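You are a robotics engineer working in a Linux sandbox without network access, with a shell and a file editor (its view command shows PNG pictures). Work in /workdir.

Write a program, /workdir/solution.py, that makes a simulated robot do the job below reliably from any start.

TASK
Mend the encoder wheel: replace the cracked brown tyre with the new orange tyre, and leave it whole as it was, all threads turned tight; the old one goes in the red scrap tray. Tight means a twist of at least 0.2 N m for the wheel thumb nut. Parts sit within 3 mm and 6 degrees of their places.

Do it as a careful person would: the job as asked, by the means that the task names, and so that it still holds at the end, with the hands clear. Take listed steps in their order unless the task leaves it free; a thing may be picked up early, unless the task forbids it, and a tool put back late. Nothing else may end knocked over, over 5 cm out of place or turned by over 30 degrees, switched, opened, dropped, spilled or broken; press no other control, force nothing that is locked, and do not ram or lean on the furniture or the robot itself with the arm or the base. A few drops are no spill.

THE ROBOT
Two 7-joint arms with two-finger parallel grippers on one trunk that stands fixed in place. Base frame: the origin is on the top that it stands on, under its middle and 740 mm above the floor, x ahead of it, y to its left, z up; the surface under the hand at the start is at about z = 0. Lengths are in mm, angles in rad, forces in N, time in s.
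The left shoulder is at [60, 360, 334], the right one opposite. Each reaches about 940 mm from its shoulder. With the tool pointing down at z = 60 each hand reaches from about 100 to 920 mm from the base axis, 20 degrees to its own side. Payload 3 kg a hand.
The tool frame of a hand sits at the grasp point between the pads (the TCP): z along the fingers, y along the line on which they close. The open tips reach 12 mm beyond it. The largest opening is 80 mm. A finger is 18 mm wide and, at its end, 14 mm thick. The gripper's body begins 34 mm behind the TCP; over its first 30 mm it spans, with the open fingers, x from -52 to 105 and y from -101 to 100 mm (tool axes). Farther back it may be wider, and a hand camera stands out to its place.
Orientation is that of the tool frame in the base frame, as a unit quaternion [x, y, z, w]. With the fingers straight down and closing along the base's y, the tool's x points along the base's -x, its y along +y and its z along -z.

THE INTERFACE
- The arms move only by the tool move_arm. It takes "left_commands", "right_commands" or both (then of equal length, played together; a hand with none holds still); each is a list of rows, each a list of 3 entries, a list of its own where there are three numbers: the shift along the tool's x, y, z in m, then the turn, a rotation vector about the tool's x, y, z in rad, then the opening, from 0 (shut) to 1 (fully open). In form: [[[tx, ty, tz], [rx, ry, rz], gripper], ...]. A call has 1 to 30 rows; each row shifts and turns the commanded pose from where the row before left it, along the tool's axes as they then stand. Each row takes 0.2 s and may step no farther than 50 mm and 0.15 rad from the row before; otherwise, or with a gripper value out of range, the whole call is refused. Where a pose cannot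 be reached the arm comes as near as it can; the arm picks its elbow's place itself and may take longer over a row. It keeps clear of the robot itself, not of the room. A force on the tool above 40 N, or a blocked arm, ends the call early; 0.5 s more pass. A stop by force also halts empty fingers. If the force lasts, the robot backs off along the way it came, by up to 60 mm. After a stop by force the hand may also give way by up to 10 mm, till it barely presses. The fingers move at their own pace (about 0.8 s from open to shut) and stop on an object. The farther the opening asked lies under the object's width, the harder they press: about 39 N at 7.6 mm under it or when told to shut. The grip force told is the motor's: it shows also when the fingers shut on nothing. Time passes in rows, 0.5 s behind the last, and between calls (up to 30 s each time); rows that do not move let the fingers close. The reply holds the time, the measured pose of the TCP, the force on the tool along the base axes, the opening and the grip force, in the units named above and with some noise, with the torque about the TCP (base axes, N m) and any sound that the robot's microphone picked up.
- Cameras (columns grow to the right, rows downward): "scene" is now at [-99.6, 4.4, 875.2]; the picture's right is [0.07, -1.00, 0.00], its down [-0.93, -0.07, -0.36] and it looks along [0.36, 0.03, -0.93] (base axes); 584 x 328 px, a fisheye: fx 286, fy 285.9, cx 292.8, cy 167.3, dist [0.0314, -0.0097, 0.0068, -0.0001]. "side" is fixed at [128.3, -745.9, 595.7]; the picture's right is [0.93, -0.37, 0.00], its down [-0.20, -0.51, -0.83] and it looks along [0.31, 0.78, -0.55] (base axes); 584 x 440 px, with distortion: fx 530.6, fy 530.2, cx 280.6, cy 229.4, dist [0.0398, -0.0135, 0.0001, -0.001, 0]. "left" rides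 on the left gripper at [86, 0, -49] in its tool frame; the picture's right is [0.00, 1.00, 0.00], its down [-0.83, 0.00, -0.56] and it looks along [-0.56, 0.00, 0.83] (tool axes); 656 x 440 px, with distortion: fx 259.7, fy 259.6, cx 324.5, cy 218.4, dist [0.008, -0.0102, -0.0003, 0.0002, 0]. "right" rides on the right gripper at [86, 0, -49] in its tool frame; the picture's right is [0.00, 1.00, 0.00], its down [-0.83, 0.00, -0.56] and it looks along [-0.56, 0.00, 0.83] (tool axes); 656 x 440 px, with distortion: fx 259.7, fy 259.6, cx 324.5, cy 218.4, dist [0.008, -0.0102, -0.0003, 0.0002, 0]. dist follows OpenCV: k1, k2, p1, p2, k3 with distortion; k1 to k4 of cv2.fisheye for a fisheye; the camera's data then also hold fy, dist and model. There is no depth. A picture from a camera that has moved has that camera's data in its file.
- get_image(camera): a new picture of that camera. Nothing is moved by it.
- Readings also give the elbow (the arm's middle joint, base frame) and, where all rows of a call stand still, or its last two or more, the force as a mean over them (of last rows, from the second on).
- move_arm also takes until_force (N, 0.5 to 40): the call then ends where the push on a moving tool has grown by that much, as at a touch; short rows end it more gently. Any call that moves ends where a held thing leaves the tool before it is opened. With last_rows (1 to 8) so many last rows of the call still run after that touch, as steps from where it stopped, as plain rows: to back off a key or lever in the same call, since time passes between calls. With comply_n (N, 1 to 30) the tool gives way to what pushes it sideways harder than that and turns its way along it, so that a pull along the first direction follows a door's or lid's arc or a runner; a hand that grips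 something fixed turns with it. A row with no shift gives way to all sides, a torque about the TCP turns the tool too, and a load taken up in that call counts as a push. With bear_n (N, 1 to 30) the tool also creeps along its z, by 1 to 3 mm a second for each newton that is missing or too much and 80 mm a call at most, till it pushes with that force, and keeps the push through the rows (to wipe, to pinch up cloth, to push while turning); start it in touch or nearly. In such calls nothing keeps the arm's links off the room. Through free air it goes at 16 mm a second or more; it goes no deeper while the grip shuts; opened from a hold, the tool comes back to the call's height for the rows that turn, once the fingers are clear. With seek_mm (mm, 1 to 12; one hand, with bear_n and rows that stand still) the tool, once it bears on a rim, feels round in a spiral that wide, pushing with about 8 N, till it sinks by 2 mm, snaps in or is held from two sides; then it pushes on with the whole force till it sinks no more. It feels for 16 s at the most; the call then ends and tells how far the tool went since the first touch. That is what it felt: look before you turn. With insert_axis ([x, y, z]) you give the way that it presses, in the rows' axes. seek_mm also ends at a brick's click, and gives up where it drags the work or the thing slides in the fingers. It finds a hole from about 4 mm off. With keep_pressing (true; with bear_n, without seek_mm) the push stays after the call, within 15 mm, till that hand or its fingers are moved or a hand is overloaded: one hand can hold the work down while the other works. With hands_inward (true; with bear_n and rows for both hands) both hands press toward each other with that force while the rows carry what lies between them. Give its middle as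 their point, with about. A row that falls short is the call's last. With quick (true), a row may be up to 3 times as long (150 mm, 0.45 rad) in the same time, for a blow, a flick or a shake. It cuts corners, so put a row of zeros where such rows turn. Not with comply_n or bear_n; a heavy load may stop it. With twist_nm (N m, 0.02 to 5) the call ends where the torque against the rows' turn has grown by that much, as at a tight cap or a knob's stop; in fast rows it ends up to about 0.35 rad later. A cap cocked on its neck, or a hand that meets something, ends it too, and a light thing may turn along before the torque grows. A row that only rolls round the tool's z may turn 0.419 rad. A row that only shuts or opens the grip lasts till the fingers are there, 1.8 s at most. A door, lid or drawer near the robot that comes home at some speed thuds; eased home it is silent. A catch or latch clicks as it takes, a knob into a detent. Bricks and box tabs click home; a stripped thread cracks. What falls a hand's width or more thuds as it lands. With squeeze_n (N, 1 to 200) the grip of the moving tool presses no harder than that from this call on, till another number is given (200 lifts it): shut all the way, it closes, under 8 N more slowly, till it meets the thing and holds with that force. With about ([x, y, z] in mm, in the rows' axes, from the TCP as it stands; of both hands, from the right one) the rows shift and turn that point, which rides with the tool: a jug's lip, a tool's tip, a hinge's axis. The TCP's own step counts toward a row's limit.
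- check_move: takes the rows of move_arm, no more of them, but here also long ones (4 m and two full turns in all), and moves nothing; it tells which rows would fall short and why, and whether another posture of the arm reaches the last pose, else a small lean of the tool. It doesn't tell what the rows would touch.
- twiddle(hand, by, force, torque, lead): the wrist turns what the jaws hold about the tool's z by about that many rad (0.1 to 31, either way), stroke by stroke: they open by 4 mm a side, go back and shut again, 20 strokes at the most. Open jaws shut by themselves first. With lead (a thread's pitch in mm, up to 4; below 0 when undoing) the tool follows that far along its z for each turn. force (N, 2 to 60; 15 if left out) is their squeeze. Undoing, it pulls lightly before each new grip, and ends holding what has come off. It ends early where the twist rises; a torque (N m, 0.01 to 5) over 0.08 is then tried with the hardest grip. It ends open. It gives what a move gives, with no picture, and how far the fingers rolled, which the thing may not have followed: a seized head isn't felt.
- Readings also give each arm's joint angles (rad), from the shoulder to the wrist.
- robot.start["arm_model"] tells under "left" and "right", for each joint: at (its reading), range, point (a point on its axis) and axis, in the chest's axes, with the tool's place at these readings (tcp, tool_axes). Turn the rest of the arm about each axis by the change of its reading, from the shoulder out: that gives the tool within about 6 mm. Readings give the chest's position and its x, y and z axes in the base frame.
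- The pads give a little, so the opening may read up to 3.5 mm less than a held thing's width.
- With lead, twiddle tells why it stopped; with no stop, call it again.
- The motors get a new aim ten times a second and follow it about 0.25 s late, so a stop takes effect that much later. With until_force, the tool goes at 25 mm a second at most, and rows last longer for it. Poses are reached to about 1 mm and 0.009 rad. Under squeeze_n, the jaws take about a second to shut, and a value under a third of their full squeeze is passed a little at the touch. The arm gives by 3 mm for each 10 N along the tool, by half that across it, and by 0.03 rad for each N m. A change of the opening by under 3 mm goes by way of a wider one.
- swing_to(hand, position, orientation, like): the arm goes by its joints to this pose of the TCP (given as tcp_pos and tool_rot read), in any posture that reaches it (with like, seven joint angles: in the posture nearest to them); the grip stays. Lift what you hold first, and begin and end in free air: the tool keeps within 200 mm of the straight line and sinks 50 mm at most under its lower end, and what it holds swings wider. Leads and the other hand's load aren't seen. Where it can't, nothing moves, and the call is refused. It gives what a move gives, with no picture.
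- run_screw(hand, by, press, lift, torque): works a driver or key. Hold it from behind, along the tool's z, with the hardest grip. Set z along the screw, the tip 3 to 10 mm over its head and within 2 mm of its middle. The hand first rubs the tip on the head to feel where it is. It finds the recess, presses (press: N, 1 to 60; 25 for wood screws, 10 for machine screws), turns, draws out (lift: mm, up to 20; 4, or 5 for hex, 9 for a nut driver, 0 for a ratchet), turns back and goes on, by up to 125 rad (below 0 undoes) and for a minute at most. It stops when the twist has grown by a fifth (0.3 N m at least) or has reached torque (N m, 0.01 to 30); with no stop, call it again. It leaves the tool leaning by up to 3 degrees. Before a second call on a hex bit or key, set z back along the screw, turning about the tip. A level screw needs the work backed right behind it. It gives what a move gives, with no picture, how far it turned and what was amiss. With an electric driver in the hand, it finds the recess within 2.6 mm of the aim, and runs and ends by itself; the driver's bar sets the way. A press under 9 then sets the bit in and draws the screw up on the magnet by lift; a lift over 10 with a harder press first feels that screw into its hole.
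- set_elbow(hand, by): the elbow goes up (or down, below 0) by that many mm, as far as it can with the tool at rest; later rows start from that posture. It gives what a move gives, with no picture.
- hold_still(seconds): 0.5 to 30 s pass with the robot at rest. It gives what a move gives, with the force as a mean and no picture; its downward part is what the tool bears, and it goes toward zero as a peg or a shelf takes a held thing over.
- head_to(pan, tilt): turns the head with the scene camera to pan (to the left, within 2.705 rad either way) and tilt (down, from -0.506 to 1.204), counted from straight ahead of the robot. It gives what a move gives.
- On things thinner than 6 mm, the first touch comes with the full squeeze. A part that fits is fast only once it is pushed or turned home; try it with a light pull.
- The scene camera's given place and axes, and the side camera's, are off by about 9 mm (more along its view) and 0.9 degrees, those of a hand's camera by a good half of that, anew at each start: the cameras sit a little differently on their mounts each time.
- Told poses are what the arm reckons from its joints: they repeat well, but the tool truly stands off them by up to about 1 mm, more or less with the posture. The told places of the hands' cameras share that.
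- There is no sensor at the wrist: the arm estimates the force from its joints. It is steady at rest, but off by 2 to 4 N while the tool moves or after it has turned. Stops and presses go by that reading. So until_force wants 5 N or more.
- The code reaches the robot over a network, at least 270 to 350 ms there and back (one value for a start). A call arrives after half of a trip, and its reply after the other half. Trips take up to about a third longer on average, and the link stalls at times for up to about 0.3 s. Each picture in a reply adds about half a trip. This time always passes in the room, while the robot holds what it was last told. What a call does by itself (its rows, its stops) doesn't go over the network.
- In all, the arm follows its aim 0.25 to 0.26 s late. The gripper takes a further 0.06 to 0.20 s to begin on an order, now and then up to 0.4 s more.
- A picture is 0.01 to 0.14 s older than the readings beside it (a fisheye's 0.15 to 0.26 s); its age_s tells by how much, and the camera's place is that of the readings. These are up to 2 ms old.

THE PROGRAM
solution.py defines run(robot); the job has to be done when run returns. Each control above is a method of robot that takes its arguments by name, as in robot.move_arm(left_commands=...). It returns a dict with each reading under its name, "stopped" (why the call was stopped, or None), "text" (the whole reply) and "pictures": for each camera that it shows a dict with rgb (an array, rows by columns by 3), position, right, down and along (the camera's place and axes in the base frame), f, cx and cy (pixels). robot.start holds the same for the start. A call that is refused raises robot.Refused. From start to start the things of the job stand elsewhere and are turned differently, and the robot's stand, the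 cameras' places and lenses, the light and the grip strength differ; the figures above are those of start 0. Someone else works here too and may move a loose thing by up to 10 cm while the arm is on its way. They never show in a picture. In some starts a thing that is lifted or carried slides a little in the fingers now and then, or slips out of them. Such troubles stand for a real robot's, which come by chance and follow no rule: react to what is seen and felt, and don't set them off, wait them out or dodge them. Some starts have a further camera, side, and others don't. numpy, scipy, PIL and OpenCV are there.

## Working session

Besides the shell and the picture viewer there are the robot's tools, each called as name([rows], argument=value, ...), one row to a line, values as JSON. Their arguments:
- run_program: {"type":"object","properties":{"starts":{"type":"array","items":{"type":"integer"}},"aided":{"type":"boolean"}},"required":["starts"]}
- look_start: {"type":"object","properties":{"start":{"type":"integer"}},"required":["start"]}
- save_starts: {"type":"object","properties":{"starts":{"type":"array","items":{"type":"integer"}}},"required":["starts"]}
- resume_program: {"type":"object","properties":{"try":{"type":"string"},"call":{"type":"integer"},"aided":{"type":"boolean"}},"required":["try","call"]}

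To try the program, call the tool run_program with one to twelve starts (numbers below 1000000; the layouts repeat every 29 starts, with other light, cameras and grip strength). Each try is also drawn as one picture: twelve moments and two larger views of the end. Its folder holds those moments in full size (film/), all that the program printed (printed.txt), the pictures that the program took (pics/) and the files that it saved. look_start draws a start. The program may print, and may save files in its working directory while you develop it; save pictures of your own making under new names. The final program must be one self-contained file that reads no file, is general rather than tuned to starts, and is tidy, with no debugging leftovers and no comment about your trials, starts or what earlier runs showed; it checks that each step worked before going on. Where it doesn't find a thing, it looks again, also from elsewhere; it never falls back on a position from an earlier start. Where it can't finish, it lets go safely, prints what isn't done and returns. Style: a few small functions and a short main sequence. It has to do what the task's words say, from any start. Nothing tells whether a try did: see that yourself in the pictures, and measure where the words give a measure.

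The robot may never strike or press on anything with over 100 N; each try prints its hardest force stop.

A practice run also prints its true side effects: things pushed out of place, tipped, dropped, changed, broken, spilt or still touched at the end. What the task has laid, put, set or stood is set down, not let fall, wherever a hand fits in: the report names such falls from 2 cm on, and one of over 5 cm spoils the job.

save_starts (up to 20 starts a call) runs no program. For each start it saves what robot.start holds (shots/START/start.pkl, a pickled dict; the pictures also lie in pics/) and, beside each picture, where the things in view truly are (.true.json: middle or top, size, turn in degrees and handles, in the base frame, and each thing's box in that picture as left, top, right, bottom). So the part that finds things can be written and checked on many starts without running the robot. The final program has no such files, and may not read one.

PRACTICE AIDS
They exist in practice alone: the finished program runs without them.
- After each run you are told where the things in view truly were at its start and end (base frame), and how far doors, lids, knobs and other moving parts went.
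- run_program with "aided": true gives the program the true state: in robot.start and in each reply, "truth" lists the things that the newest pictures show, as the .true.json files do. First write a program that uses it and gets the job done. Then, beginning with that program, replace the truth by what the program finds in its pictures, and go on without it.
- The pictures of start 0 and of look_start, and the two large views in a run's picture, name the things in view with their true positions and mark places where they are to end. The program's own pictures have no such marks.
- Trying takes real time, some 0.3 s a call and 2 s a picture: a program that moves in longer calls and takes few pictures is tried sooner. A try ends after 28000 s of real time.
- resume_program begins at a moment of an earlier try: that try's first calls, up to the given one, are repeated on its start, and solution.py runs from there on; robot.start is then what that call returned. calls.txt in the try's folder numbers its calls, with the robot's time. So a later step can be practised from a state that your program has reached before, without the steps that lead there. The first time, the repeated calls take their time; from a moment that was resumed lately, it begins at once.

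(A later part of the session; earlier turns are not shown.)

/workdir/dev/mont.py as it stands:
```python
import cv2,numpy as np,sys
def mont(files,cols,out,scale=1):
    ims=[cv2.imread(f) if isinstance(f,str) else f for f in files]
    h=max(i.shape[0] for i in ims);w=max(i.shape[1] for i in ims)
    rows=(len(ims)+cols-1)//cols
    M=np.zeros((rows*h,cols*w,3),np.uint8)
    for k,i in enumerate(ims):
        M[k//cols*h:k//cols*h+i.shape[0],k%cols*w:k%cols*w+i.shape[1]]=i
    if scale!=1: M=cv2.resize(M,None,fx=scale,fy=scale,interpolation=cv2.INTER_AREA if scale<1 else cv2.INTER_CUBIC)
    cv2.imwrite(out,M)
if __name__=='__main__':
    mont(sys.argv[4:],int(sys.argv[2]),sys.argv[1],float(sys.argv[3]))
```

```bash
cd /workdir && cat src/3_job.py; cat dev/debug.py; cat dev/build.sh; cat dev/lg.sh; cat dev/ed.py
```

```text
# ---------------------------------------------------------------- the steps

STROKE = 3.8
MEETING = np.array([400.0, 0.0, 480.0])


def lie_in_hand(hand):
    """(how the held part lies, the view that shows it); parts may slide in the fingers."""
    (part, known), (origin, turn), view = hand.load, hand.pose, hand.look()
    guess = Lie(origin + turn.apply(known.centre * (1, 0, 1)), turn.apply(unit(known.axis * (1, 0, 1))))
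    (near, quality), (far, rival) = (
        fit_part(view, part, guess, turn.apply(np.diag([slide, 1.5, slide])), turn.apply([(0.08, 0, 0), (0, swing, 0)]))
        for slide, swing in ((3, 0.12), (10, 0.6)))
    lie = guess if max(quality, rival) < 0.6 * part.least else far if rival > 1.15 * quality else near
    hand.note_load(part, lie)
    return lie, view


def facing_inward(hand, pose, back=0.0):
    """A pose from above, swung about the meeting point till the tool points at the other hand."""
    swing = Rotation.from_rotvec(-hand.sign * np.pi / 2 * AHEAD)
    return Frame(MEETING + swing.apply(raised(pose, back).origin - MEETING), swing * pose.turn)


def hand_over(giver, taker):
    """Pass a part that is held upside down to the other hand, which then holds it upright."""
    part = giver.load[0]
    offer = carrying_pose(giver, MEETING, -giver.sign * 0.75 * np.pi)
    grip = grip_pose(part, Lie(MEETING, UP), pointing_down(-taker.sign * 0.25 * np.pi))
    giver.travel(facing_inward(giver, offer))
    taker.jaws(55)
    taker.travel(taker.gate)
    taker.travel(facing_inward(taker, grip, back=70))
    lie_in_hand(giver)
    offer = carrying_pose(giver, MEETING, heading(offer.turn))
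    giver.go(facing_inward(giver, offer))
    taker.feel(facing_inward(taker, grip), step=4)
    taker.clasp(part)
    taker.note_load(part, Lie(MEETING, taker.sign * LEFT))
    giver.jaws(80)
    giver.go(facing_inward(giver, offer, back=70), step=10)


class Job:
    """What is known of the bench, and the steps that work on it."""

    def __init__(self, robot):
        self.robot = robot
        self.hands = [Hand(robot, "right"), Hand(robot, "left")]
        self.hand = self.hands[0]
        self.wheel = self.tray = self.fixtures = None
        self.scene_error = np.zeros(3)
        self.places = {}
        self.tight = False

    # ------------------------------------------------------------ getting to know the bench

    def scene_views(self):
        """Views of the whole bench, with the hands out of the way."""
        for hand in self.hands:
            hand.park()
        for pan in (0.0, 0.6, -0.6):
            self.robot.head_to(pan=pan, tilt=1.2)
            self.robot.hold_still(seconds=0.5)
            yield View(self.robot.get_image(camera="scene")["pictures"]["scene"], np.zeros(6))

    def survey(self):
        for view in self.scene_views():
            rough, tray, tyres = find_wheel(view), find_tray(view), sightings(view, NEW_TYRE, BENCH + 12 * UP)
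            if rough and tray and tyres:
                break
        else:
            raise Trouble("the wheel, the tray and the new tyre are not all in sight")
        self.wheel = rough
        self.hands.sort(key=lambda hand: -hand.margin(np.array([rough.origin, tyres[0]])).min())
        self.use()
        self.scene_error = rough.origin - self.wheel.origin
        self.tray = Frame(tray.origin - self.scene_error, tray.turn)
        self.places = {part: self.seat(part).centre for part in (NUT, PLATE, OLD_TYRE)}
        self.places[NEW_TYRE] = tyres[0] - self.scene_error
        self.fixtures = np.vstack([ROBOT_BODY, backdrop(view, rough) - self.scene_error,
                                   self.wheel.origin + self.wheel.turn.apply(WHEEL_BODY)])

    def seat(self, part, gap=0.0):
        return Lie(self.wheel.origin + (part.seat + gap) * UP, UP)

    def over_wheel(self, height, yaw=0.0, aside=0 * UP):
        return Frame(self.wheel.origin + height * UP + aside, self.wheel.turn * pointing_down(yaw))

    def other_hand(self):
        return self.hands[self.hand is self.hands[0]]

    def use(self, *points):
        """Bring in the hand that is loaded, or else best reaches the wheel and these points; park the other."""
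        def merit(hand):
            return bool(hand.load), min(*hand.margin(np.array([self.wheel.origin, *points])), -5)

        self.hand = hand = max(self.hands, key=merit)
        self.other_hand().park()
        if hand.parked():
            hand.go(hand.gate, step=40)
        if hand.mount is None:
            self.calibrate(hand)
        return hand

    def calibrate(self, hand):
        """Measure the wheel's place and the mount of the hand's camera from several sides."""
        outward = unit(self.wheel.origin - hand.shoulder) * max(15 - hand.margin(self.wheel.origin), 0)
        hand.travel(self.over_wheel(250, 0, outward + 30 * AHEAD))
        views = [hand.look()]
        if not self.places:
            self.wheel = find_wheel(views[0]) or self.wheel
        for height, yaw, ahead in ((230, 2.4, 30), (150, 3.0, 0), (170, 0.7, 30), (190, 0, 50), (140, 0, 0)):
            hand.go(self.over_wheel(height, -hand.sign * yaw, outward + ahead * AHEAD))
            views.append(hand.look())
        result = fit_mount(views, self.wheel, with_nut=not self.places)
        if not result:
            raise Trouble("the bolts of the wheel's base are not seen")
        hand.mount, self.wheel = result

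    # ------------------------------------------------------------ finding loose things

    def lookouts(self, place, spot):
        """(place, height, yaw) from which to look for a thing, likeliest first; spot finds it in a scene view."""
        yield place, TRAVEL_HEIGHT, 0.0
        yield from product([place], [230.0], (0.0, np.pi))
        for view in self.scene_views():
            near = [seen - self.scene_error for seen in spot(view) if apart(seen, self.wheel.origin) < 450]
            yield from product(near[:3], [TRAVEL_HEIGHT], [0.0])
        yield from product(self.wheel.origin + np.outer((0, 200, -200), LEFT), [180.0], (0.0, 2.1, -2.1))

    def look_at(self, place, height, yaw):
        hand = self.use(place)
        hand.rise()
        hand.travel(vantage(hand, place, height, yaw, self.fixtures))
        return hand.look()

    def find(self, part):
        """(how the part lies, a view from close above that shows it)."""
        for place, height, yaw in self.lookouts(self.places[part], lambda view: sightings(view, part, BENCH + 12 * UP)):
            for _ in range(3):
                view = self.look_at(place, height, yaw)
                lie = lie_anywhere(view, part, place, self.wheel)
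                if not lie:
                    break
                if apart(lie.centre, place) < 30 and height == TRAVEL_HEIGHT:
                    self.places[part] = lie.centre
                    return lie, view
                place, height = lie.centre, TRAVEL_HEIGHT
        raise Trouble(f"the {part.name} is nowhere to be seen")

    def locate_tray(self):
        for lookout in self.lookouts(self.tray.origin, lambda view: (find_tray(view) or ())[:1]):
            tray = find_tray(self.look_at(*lookout))
            if tray:
                self.tray = tray
                return
        raise Trouble("the tray is nowhere to be seen")

    # ------------------------------------------------------------ taking and putting

    def pick_up(self, part, lie, view):
        hand = self.use(lie.centre, self.tray.origin) if part is OLD_TYRE else self.hand
        radius, on_stud = max(part.drums)[0], apart(lie.centre, self.wheel.origin) < 5 and tilt(lie) < 0.3
        opening, turn = min(2 * radius + 18, 80), self.over_wheel(0).turn
        if not on_stud:
            around = np.vstack([self.fixtures, clutter(view, self.wheel, lie.centre, radius + 12)])
            turn = best_pose(hand, grip_choices(part, lie), opening, around).turn
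        hand.jaws(opening)
        hand.travel(raised(grip_pose(part, lie, turn), 45))
        for height in (22, 0):
            lie = lie_near(hand.look(), part, lie)
            if not lie:
                raise Trouble(f"the {part.name} has moved")
            if self.seated(part, lie):
                lie = self.seat(part)
            if hand.feel(raised(grip_pose(part, lie, turn), height), step=4) > 6:
                raise Trouble(f"the fingers met something on their way to the {part.name}")
        if part is NUT and on_stud:
            lie = self.unscrew()
        else:
            hand.clasp(part)
        hand.note_load(part, lie)
        hand.go(raised(hand.pose, 20), step=4)
        hand.rise()

    def set_down(self, spots, yaws):
        """Lower the load onto the best of these (cost, place) spots till it touches, and let go."""
        hand, part = self.hand, self.hand.load[0]
        around = np.vstack([self.fixtures, clutter(lie_in_hand(hand)[1], self.wheel, spots[0][1], 0)])
        choices = [(cost + 2 * abs(yaw), carrying_pose(hand, spot + 8 * UP, yaw)) for cost, spot in spots for yaw in yaws]
        pose = best_pose(hand, choices, hand.width + 16, around)
        spot, yaw = pose.origin + pose.turn.apply(hand.load[1].centre) - 8 * UP, heading(pose.turn)
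        hand.travel(raised(pose, 45))
        lie_in_hand(hand)
        axis = carrying_pose(hand, spot, yaw).turn.apply(hand.load[1].axis)
        self.places[part] = spot + underside(part, axis) * UP
        pose = carrying_pose(hand, self.places[part], yaw)
        hand.feel(raised(pose, 8), step=5)
        if hand.feel(raised(pose, -4), step=1.2) > 14:
            raise Trouble(f"something is in the way of the {part.name}")
        hand.let_go()

    def put_aside(self):
        for height, yaw in ((TRAVEL_HEIGHT, 0.0), (250.0, np.pi)):
            spots = free_spots(self.look_at(self.wheel.origin, height, yaw), self.hands, self.wheel)
            if spots:
                return self.set_down(spots, YAWS)
        raise Trouble("there is no free spot on the mat")

    def scrap(self):
        self.locate_tray()
        spots = [(0.2 * abs(x), self.tray.origin + self.tray.turn.apply([x, 0, 4])) for x in (0, -12, 12)]
        self.set_down(spots, wrapped(heading(self.tray.turn) + np.array([0, np.pi])))

    def line_up(self, height, offset):
        """Steer the load's middle over the wheel's axis, by pictures that show both."""
        hand = self.hand
        for _ in range(5):
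            lie, view = lie_in_hand(hand)
            if abs(slant(hand)) > 0.35:
                raise Trouble(f"the {hand.load[0].name} has turned in the fingers")
            aim = wheel_in(view, self.wheel) * FLAT + height * UP + offset
            if apart(lie.centre, aim) < 0.55 and abs(lie.centre[2] - height) < 1.5 and tilt(lie) < 0.08:
                return
            hand.go(carrying_pose(hand, aim, heading(self.wheel.turn)), step=4)

    def put_on(self):
        """Lower the load over the hub or stud till it sits, and let go."""
        hand, part = self.hand, self.hand.load[0]
        rest = self.seat(part, THREAD_LENGTH if part is NUT else 0).centre
        hand.travel(self.over_wheel(TRAVEL_HEIGHT))
        for offset in np.array([0 * UP, 0 * UP, AHEAD, -AHEAD, LEFT, -LEFT, 2 * AHEAD, -2 * AHEAD]):
            self.line_up(part.entry + underside(part, UP) + 3, offset)
            start = hand.pose
            depth = (start.origin + start.turn.apply(hand.load[1].centre) - rest)[2]
            if hand.feel(raised(start, -depth - 3), step=1) < 3 + 2:
                self.places[part] = rest
                return hand.let_go()
            hand.go(start, step=4)
        raise Trouble(f"the {part.name} does not go on")

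    # ------------------------------------------------------------ the thumb nut

    def nut_gap(self):
        """How far the nut stands above its seat."""
        lie, _ = fit_part(self.hand.look(), NUT, self.seat(NUT, 7), np.diag([1.0, 1.0, 10]), crowd=20)
        return lie.centre[2] - NUT.seat

    def regrip_nut(self, direction):
        """Open, wind the wrist back for a stroke and take the nut, hard if it is near its seat; returns its gap."""
        hand = self.hand
        hand.jaws(42)
        hand.roll(hand.sign * (hand.joints[6] - WRIST_MIDDLE) - direction * STROKE / 2, 0.4)
        gap = self.nut_gap()
        hand.go(grip_pose(NUT, self.seat(NUT, max(gap, 0)), pointing_down(heading(hand.pose.turn))))
        hand.clasp(NUT, squeeze=200 if gap < 1.5 else 20)
        return gap

    def unscrew(self):
        """Turn the nut back till a light pull brings it off the stud; returns how it then lies."""
        hand, self.tight = self.hand, False
        for _ in range(25):
            gap = self.regrip_nut(-1)
            hand.roll(-STROKE, 0.2, twist_nm=1.0 if gap < 1.5 else 0.3)
            if gap > THREAD_LENGTH - 1.5:
                hand.clasp(NUT)
                start = hand.pose
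                if hand.feel(raised(start, 8), step=1.5, force=12) < 1.5 and (gap := self.nut_gap()) > THREAD_LENGTH + 3:
                    return self.seat(NUT, gap)
                hand.feel(start, step=1.5, force=15)
        raise Trouble("the thumb nut does not come off")

    def screw_on(self):
        """Set the nut on the stud and turn it till, on its seat, it twice holds twice the twist asked."""
        self.put_on()
        hand, stops = self.hand, 0
        for _ in range(25):
            gap = self.regrip_nut(1)
            stops = stops + 1 if hand.roll(STROKE, 0.13 if gap < 1.5 else 0.2, twist_nm=2 * TIGHT) else 0
            if stops >= 2 and gap < 1.5:
                self.tight = True
                return
        raise Trouble("the thumb nut does not come tight")

    # ------------------------------------------------------------ bringing a part to its place

    def off_wheel(self, part, lie):
        return lie.centre[2] < 45

    def in_tray(self, part, lie):
        if not self.off_wheel(part, lie):
            return False
        self.locate_tray()
        inside = np.abs(self.tray.turn.inv().apply(lie.centre - self.tray.origin))[:2] < TRAY_SIZE[:2] / 2 - 22
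        return inside.all() and tilt(lie) < 0.35

    def seated(self, part, lie):
        return np.linalg.norm(lie.centre - self.seat(part).centre) < 3 and tilt(lie) < np.radians(6)

    def fastened(self, part, lie):
        return self.tight and self.seated(part, lie)

    def free_hands(self):
        """Put down whatever is still held, open the fingers and draw them back."""
        if any(hand.load for hand in self.hands):
            self.put_aside()
        if self.hand.opening < 40:
            self.hand.jaws(max(self.hand.width + 14, 42))
        self.hand.rise()

    def bring(self, part, put, arrived):
        """Carry a part till it is seen to have arrived. One held aslant is laid down and taken anew."""
        stuck = False
        for _ in range(12):
            try:
                if stuck:
                    self.hand.unwind()
                self.free_hands()
                lie, view = self.find(part)
                if arrived(part, lie):
                    return
                self.pick_up(part, lie, view)
                if abs(slant(self.hand)) < 0.25:
                    put()
                elif abs(slant(self.hand)) > np.pi - 0.5:
                    hand_over(self.hand, self.other_hand())
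                stuck = False
            except (Trouble, self.robot.Refused) as trouble:
                print(f"Trouble: {trouble}")
                stuck = not stuck and abs(self.hand.joints[2]) > 1.5 and self.hand.pose.origin[2] > TRAVEL_HEIGHT - 10
                if self.hand.width < 8:
                    self.places[part] = self.hand.pose.origin * FLAT
        raise Trouble(f"too many troubles with the {part.name}")


def run(robot):
    job = Job(robot)
    steps = [
        ("find the things", job.survey),
        ("unscrew the thumb nut", lambda: job.bring(NUT, job.put_aside, job.off_wheel)),
        ("take off the side plate", lambda: job.bring(PLATE, job.put_aside, job.off_wheel)),
        ("put the old tyre in the tray", lambda: job.bring(OLD_TYRE, job.scrap, job.in_tray)),
        ("put on the new tyre", lambda: job.bring(NEW_TYRE, job.put_on, job.seated)),
        ("put back the side plate", lambda: job.bring(PLATE, job.put_on, job.seated)),
        ("screw the thumb nut tight", lambda: job.bring(NUT, job.screw_on, job.fastened)),
        ("see that the old tyre is still in the tray", lambda: job.bring(OLD_TYRE, job.scrap, job.in_tray)),
        ("move the hands clear", lambda: job.hand.rise(300)),
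    ]
    for done, (_, step) in enumerate(steps):
        try:
            step()
        except (Trouble, robot.Refused) as trouble:
            print(f"Stopped: {trouble}. Not done: " + "; ".join(name for name, _ in steps[done:]))
            with suppress(Trouble, robot.Refused):
                job.free_hands()
            return
    print("The wheel has its new tyre, the nut is tight, and the old tyre is in the tray.")


# ================= development logging =================
import pickle as _pk, time as _time, traceback as _tb, sys as _sys
np.set_printoptions(suppress=True, precision=2, linewidth=200)
_N = {'thumb nut':'wheel thumb nut','side plate':'blue side plate','old tyre':'cracked brown tyre','new tyre':'new orange tyre'}
_S = {'truth': [], 'n': 0, 'clock': 0, 'fits': []}
_LOG = open('log.txt', 'w')
def _log(*a):
    _LOG.write('%d %.0f ' % (_S['n'], _S['clock']) + ' '.join(str(x) for x in a) + '\n'); _LOG.flush()
import builtins as _b
def print(*a):
    _log('PRINT', *a); _b.print(_S['n'], *a)
class _R:
    def __init__(s, r): s.r = r; s.start = r.start; s.Refused = r.Refused
    def __getattr__(s, k):
        f = getattr(s.r, k)
        def g(**a):
            _S['n'] += 1
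            rep = f(**a)
            _S['clock'] = rep.get('clock', _S['clock'])
            if k == 'get_image':
                _S['truth'] = rep.get('truth') or []; _S['pic'] = _S['n']
                for p in rep['pictures'].values(): p['_n'] = _S['n']; p['_cam'] = a['camera']; p['_truth'] = _S['truth']
                _log('pic', a['camera'])
            elif k == 'check_move':
                if 'every row' not in rep['text']: _log(k, rep['text'][:130])
            else:
                side = a.get('hand') or ('left' if 'left_commands' in a else 'right')
                R = Rotation.from_quat(rep[side + '_tool_rot'])
                extra = [l for l in rep['text'].split('\n') if not l.startswith(('left', 'right', 'chest', 'head', 'clock', 'mean'))]
                _log(k, side[0], len(a.get(side + '_commands', [])), {x: y for x, y in a.items() if 'comm' not in x and x != 'hand'} or '', rep[side + '_tcp_pos'], 'yaw %.2f' % heading(R), R.apply(UP)[:2], 'w', rep[side + '_gripper_width'], 'g', rep[side + '_grip_force'], 'F', rep[side + '_contact_force'], 'Tz', rep[side + '_torque'][2], 'j', np.array(rep[side + '_joint angles']).round(1), *extra)
            return rep
        return g
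_fit_part = fit_part
def fit_part(views, part, guess, *a, **k):
    lie, q = _fit_part(views, part, guess, *a, **k)
    v = views[-1] if isinstance(views, list) else views
    t = [t for t in v.picture['_truth'] if t['name'] == _N[part.name]]
    who = _sys._getframe(1).f_code.co_name + '<' + _sys._getframe(2).f_code.co_name
    _log('FIT', who, part.name, lie.centre, np.degrees(np.arcsin(lie.axis[:2])).round(), 'up' if lie.axis[2] > 0 else 'DOWN', 'q %.2f' % q, *(('TRUE', t[0]['centre'], t[0]['tilt'], t[0]['yaw'], 'err', (lie.centre - t[0]['centre']).round(1)) if t else ()))
    _S['fits'].append(dict(n=v.picture['_n'], cam=v.picture['_cam'], origin=v.origin, axes=v.axes, part=part.name, who=who, guess=tuple(guess), args=a, lie=tuple(lie), q=q, truth=t and t[0]))
    return lie, q
_fit_mount = fit_mount
def fit_mount(views, wheel, **k):
    r = _fit_mount(views, wheel, **k)
    _log('MOUNT', [v.picture['_n'] for v in views], wheel.origin, *((r[0][:3], r[0][3:] * 1000, r[1].origin, heading(r[1].turn), [len(find_bolts(v, r[1], 2)) for v in views], np.std(np.concatenate([bolt_misses(v, r[1], find_bolts(v, r[1], 2)) for v in views]))) if r else ('FAILED',)))
    _S.setdefault('mounts', []).append(dict(n=[v.picture['_n'] for v in views], cam=views[0].picture['_cam'], mount=r and r[0], wheel=r and r[1].origin, yaw=r and heading(r[1].turn)))
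    return r
_wheel_in = wheel_in
def wheel_in(view, wheel):
    r = _wheel_in(view, wheel); _log('AXIS', r); return r
_find_tray = find_tray
def find_tray(view):
    r = _find_tray(view); _log('TRAY', r and (r.origin, heading(r.turn)), [(t['centre'], t['yaw']) for t in view.picture['_truth'] if t['name'] == 'red scrap tray']); return r
_best_pose = best_pose
def best_pose(hand, choices, opening, points):
    t = _time.process_time(); r = _best_pose(hand, choices, opening, points)
    _log('POSE', _sys._getframe(1).f_code.co_name, hand.side, r.origin, 'yaw %.2f' % heading(r.turn), r.turn.apply(UP), 'clear %.0f strain %.0f cpu %.1f' % (clearance(r, opening, points), hand.strain(r), _time.process_time() - t)); return r
def _wrap(name):
    f = getattr(Job, name)
    def g(self, *a, **k):
        _log('>>>', name, *[x.name for x in a if isinstance(x, Part)]); return f(self, *a, **k)
    setattr(Job, name, g)
for _k in [k for k in vars(Job) if not k.startswith('_') and k not in ('seat', 'over_wheel', 'use', 'other_hand', 'seated', 'off_wheel', 'nut_gap', 'lookouts', 'regrip_nut')]: _wrap(_k)
_run = run
def run(robot):
    try:
        _run(_R(robot))
    except Exception:
        print(_tb.format_exc())
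    _pk.dump({k: _S.get(k) for k in ('fits', 'mounts')}, open('fits.pkl', 'wb'))
#!/bin/bash
cd /workdir; cat src/[0-9]*.py "$@" > solution.py; python3 -c "import solution"; wc -l solution.py
#!/bin/bash
# lg.sh run from to [pattern]
sed -e 's/stops so far: \([0-9]*\), the hardest at/S\1/' -e "s/{'by': //; s/'force': //; s/'torque': //; s/'lead': //; s/{'until_force': /uf/; s/{'squeeze_n': /sq/; s/move_arm/mv/; s/(right hand)//; s/(left hand)//; s/the force on the tool changed by.*/touch/; s/; the commanded pose is now the measured one//; s/\.0,/,/g; s/\.0\]/]/g; s/  */ /g" /workdir/runs/$1/log.txt | grep -v " pic " | awk -v a=$2 -v b=$3 '$1>=a && $1<=b' | grep -E "${4:-.}" | cut -c1-${W:-190}
def sub(f,*pairs):
    s=open(f).read()
    for a,b in zip(pairs[::2],pairs[1::2]):
        if isinstance(a,tuple):
            i=s.index(a[0]); j=s.index(a[1],i) if a[1] else len(s); s=s[:i]+b+s[j:]
        else:
            assert a in s,a; s=s.replace(a,b)
    open(f,'w').write(s)
```

```bash
cd /workdir && cat dev/b1.py; echo ------; cat dev/b2.py; echo -----; cat dev/fl.py; cat dev/e13.py; ls runs | tail -30; du -sh runs; df -h . | tail -1
```

```text
# flat vs flipped vs free qualities
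exec(open('/workdir/dev/fl.py').read().split("if __name__")[0])
from collections import defaultdict
from multiprocessing import Pool
cv2.setNumThreads(1)
if 'K' in os.environ: K[:]=eval(os.environ['K'])
def cases(run,cap=1):
    seen=defaultdict(int); ns=set()
    for r in fits(run)['fits']:
        t=r['truth']
        if not t or (r['n'],r['part']) in ns or 'nut_gap' in r['who'] or 'find_nut' in r['who']: continue
        ns.add((r['n'],r['part']))
        c=np.array(t['centre'],float); d=np.linalg.norm(c-r['origin'])
        if np.linalg.norm(c-r['guess'][0])>40 or c[2]>300: continue
        kind='hand' if 'in_hand' in r['who'] else ('wheel' if c[2]>60 else 'mat')+('far' if d>165 else '')
        way='up' if t['tilt']<4 else 'down' if t['tilt']>176 else 'tilt'
        seen[r['part'],kind,way]+=1
        if seen[r['part'],kind,way]<=(cap if way=='up' else 2*cap): yield r,c,kind,way
def one(run):
    out=[]
    for r,c,kind,way in cases(run):
        v=view(run,r); P=PARTS[r['part']]; g=c+[3,-3,2]; S=12*np.eye(3); t0=time.time()
        f=[fit_part(v,P,Lie(g,a),S) for a in (UP,-UP)[:len(P.drums)]]
        fr=max([fit_part(v,P,Lie(g,a),S,0.7*np.linalg.svd(a[None])[2][1:]) for a in (UP, AHEAD, LEFT, -UP, -AHEAD, -LEFT)[:3*len(P.drums)]],key=lambda x:x[1])
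        if way=='down': f=f[::-1]
        out.append(((P.name,kind,way),run,r['n'],f[0][1],f[-1][1]/f[0][1],fr[1]/f[0][1],np.linalg.norm(f[0][0].centre-c),np.degrees(tilt(fr[0])),r['truth']['tilt'],time.time()-t0))
    return out
if __name__=='__main__':
    with Pool(2) as p: R=sum(p.map(one,[os.path.basename(a) for a in sys.argv[1:]],1),[])
    pickle.dump(R,open('/tmp/b1.pkl','wb'))
    for k in sorted(set(r[0] for r in R)):
        g=[r for r in R if r[0]==k]; A=np.array([r[3:] for r in g])
        print(' '.join(k).ljust(26),str(len(g)).rjust(2),'q',np.percentile(A[:,0],[0,50]),'flip',np.percentile(A[:,1],[50,100]),'free',np.percentile(A[:,2],[50,100]),'err',np.percentile(A[:,3],[50,100]),'%s:%d'%g[A[:,0].argmin()][1:3],'%s:%d'%g[A[:,2].argmax()][1:3],A[A[:,2].argmax(),4:6].round(),'t%.1f'%A[:,6].mean())
------
# false candidates
exec(open('/workdir/dev/fl.py').read().split("if __name__")[0])
from collections import defaultdict
from multiprocessing import Pool
cv2.setNumThreads(1)
def one(run):
    out=[]; F=fits(run)['fits']; last={}; poses=[]
    for r in F:
        if r['truth'] and r['part'] not in last: last[r['part']]=np.array(r['truth']['centre'],float)
    for r in F:
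        if r['truth']: last[r['part']]=np.array(r['truth']['centre'],float)
        key=np.r_[r['origin'],60*r['axes'][:,0]]
        if not 170<r['origin'][2]<350 or any(np.linalg.norm(key-k)<130 for k in poses) or 'in_hand' in r['who']: continue
        poses.append(key); v=view(run,r)
        for P in PARTS.values():
            for c in sightings(v,P,grid(v.origin*FLAT+12*UP,280,280,CELL))[:5]:
                if P.name in last and np.linalg.norm(v.project(last[P.name])-v.project(c))<45: continue
                if sum(o[0]==P.name for o in out)>=8 and r['n']<200: continue
                l,q=fit_any_way(v,P,c,14,(UP, AHEAD, LEFT, -UP, -AHEAD, -LEFT)[:3*len(P.drums)] if os.environ.get('FREE') else ())
                out.append((P.name,q,run,r['n'],l.centre,l.axis,crop(v,P,[l],200,14)))
    return out
if __name__=='__main__':
    with Pool(2) as p: R=sum(p.map(one,[os.path.basename(a) for a in sys.argv[1:]],1),[])
    ims=[]
    for name in PARTS:
        g=sorted([r for r in R if r[0]==name],key=lambda r:-r[1])
        print(name,len(g),np.array([r[1] for r in g[:12]]))
        for r in (g+[None]*7)[:7]:
            im=r[6] if r else np.zeros((200,200,3),np.uint8)
            if r: cv2.putText(im,'%.2f %s:%d'%(r[1],r[2][9:],r[3]),(3,15),0,0.5,(0,255,255),1); cv2.putText(im,str(r[4].round()),(3,195),0,0.45,(0,255,255),1)
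            ims.append(im)
    mont(ims,7,'/workdir/dev/a.png')
-----
import sys,pickle,json,time,glob,os
sys.path.insert(0,'/workdir/dev')
for f in sorted(glob.glob('/workdir/src/[0-9]*.py')): exec(open(f).read())
from geo import load
from mont import mont
np.set_printoptions(suppress=True,precision=2,linewidth=200)
def fits(run): return pickle.load(open(f'/workdir/runs/{run}/fits.pkl','rb'))
import functools
@functools.cache
def picmap(run):
    ns=[int(l.split()[0]) for l in open(f'/workdir/runs/{run}/log.txt') if l.split()[2:3]==['pic']]
    fs=sorted([f for f in glob.glob(f'/workdir/runs/{run}/pics/*.png') if '/000_' not in f],key=lambda f:int(os.path.basename(f).split('_')[0]))
    return dict(zip(ns,fs))
def pic(run,n,cam=None): return load(picmap(run)[n])
def view(run,r):
    v=View(pic(run,r['n'],r['cam']),np.zeros(6)); v.origin=r['origin']; v.axes=r['axes']; return v
PARTS={p.name:p for p in (NUT,PLATE,OLD_TYRE,NEW_TYRE)}
def crop(v,part,lies,size=520,dots=40):
    c=v.project(lies[0].centre); h=max(5,int(1.35*max(d[0] for d in part.drums)*v.picture["f"]/((lies[0].centre-v.origin)@v.axes[:,2])))
    s=size/(2*h); M=np.array([[s,0,size/2-s*c[0]],[0,s,size/2-s*c[1]]])
    im=cv2.warpAffine(v.picture['rgb'][...,::-1].copy(),M,(size,size),flags=cv2.INTER_CUBIC)
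    a=np.linspace(0,2*np.pi,dots,endpoint=False)
    for l,col in zip(lies,[(0,0,255),(0,255,255),(255,0,255)]):
        u,w=np.linalg.svd(l.axis[None])[2][1:]
        for r,z in [(d[0],d[k]) for d in part.drums for k in (1,2)]+[(part.bore,part.drums[-1][2])]:
            for p in v.project(l.centre+z*l.axis+r*(np.cos(a)[:,None]*u+np.sin(a)[:,None]*w)):
                cv2.circle(im,tuple(((M@np.r_[p,1])*8).astype(int).tolist()),9,col,-1,cv2.LINE_AA,3)
    return im
if __name__=='__main__':
    ims=[]
    for a in sys.argv[1:]:
        run,ns=a.split(':'); F=fits(run)['fits']
        for n in ns.split(','):
            r=[r for r in F if r['n']==int(n)]; r=max(r,key=lambda r:r['q']); im=crop(view(run,r),PARTS[r['part']],[Lie(*r['lie'])]); cv2.putText(im,f'{run}:{n}',(5,20),0,0.6,(0,255,255),2); ims.append(im)
    mont(ims,3,'/workdir/dev/a.png')


def run(robot):
    job = Job(robot)
    job.survey()
    def tour(part):
        for h, yaw in ((150, 0), (230, 0), (150, 2.0), (70, 0), (70, 1.0)):
            v = job.look_at(job.places[part], h, -job.hand.sign * yaw)
            fit_around(v, part, Lie(job.places[part], UP), 10, 0.3)
    for part in (NUT, PLATE):
        job.pick_up(part, *job.find(part))
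        hand = job.hand
        hand.load = part, Lie(hand.load[1].centre, hand.load[1].axis)
        taker = job.other_hand()
        _g = grip_pose
        globals()['grip_pose'] = lambda p, l, t: _g(p, Lie(l.centre, -l.axis), t)
        hand_over(hand, taker)
        globals()['grip_pose'] = _g
        taker.load = part, Lie(taker.load[1].centre, -taker.load[1].axis)
        job.put_aside()
        tour(part)
    _log('MARK flipped')
008_start0
009_start0
010_start0
011_start0
012_start0
013_start0
014_start0
014_start1
015_start0
015_start10
015_start12
015_start14
015_start17
015_start2
015_start26
015_start27
015_start28
015_start3
015_start6
015_start8
016_start3
017_start1
017_start17
017_start26
017_start28
018_start17
019_start0
019_start14
019_start21
019_start6
714M	runs
/dev/vda        252G  2.2G   79G   3% /
```

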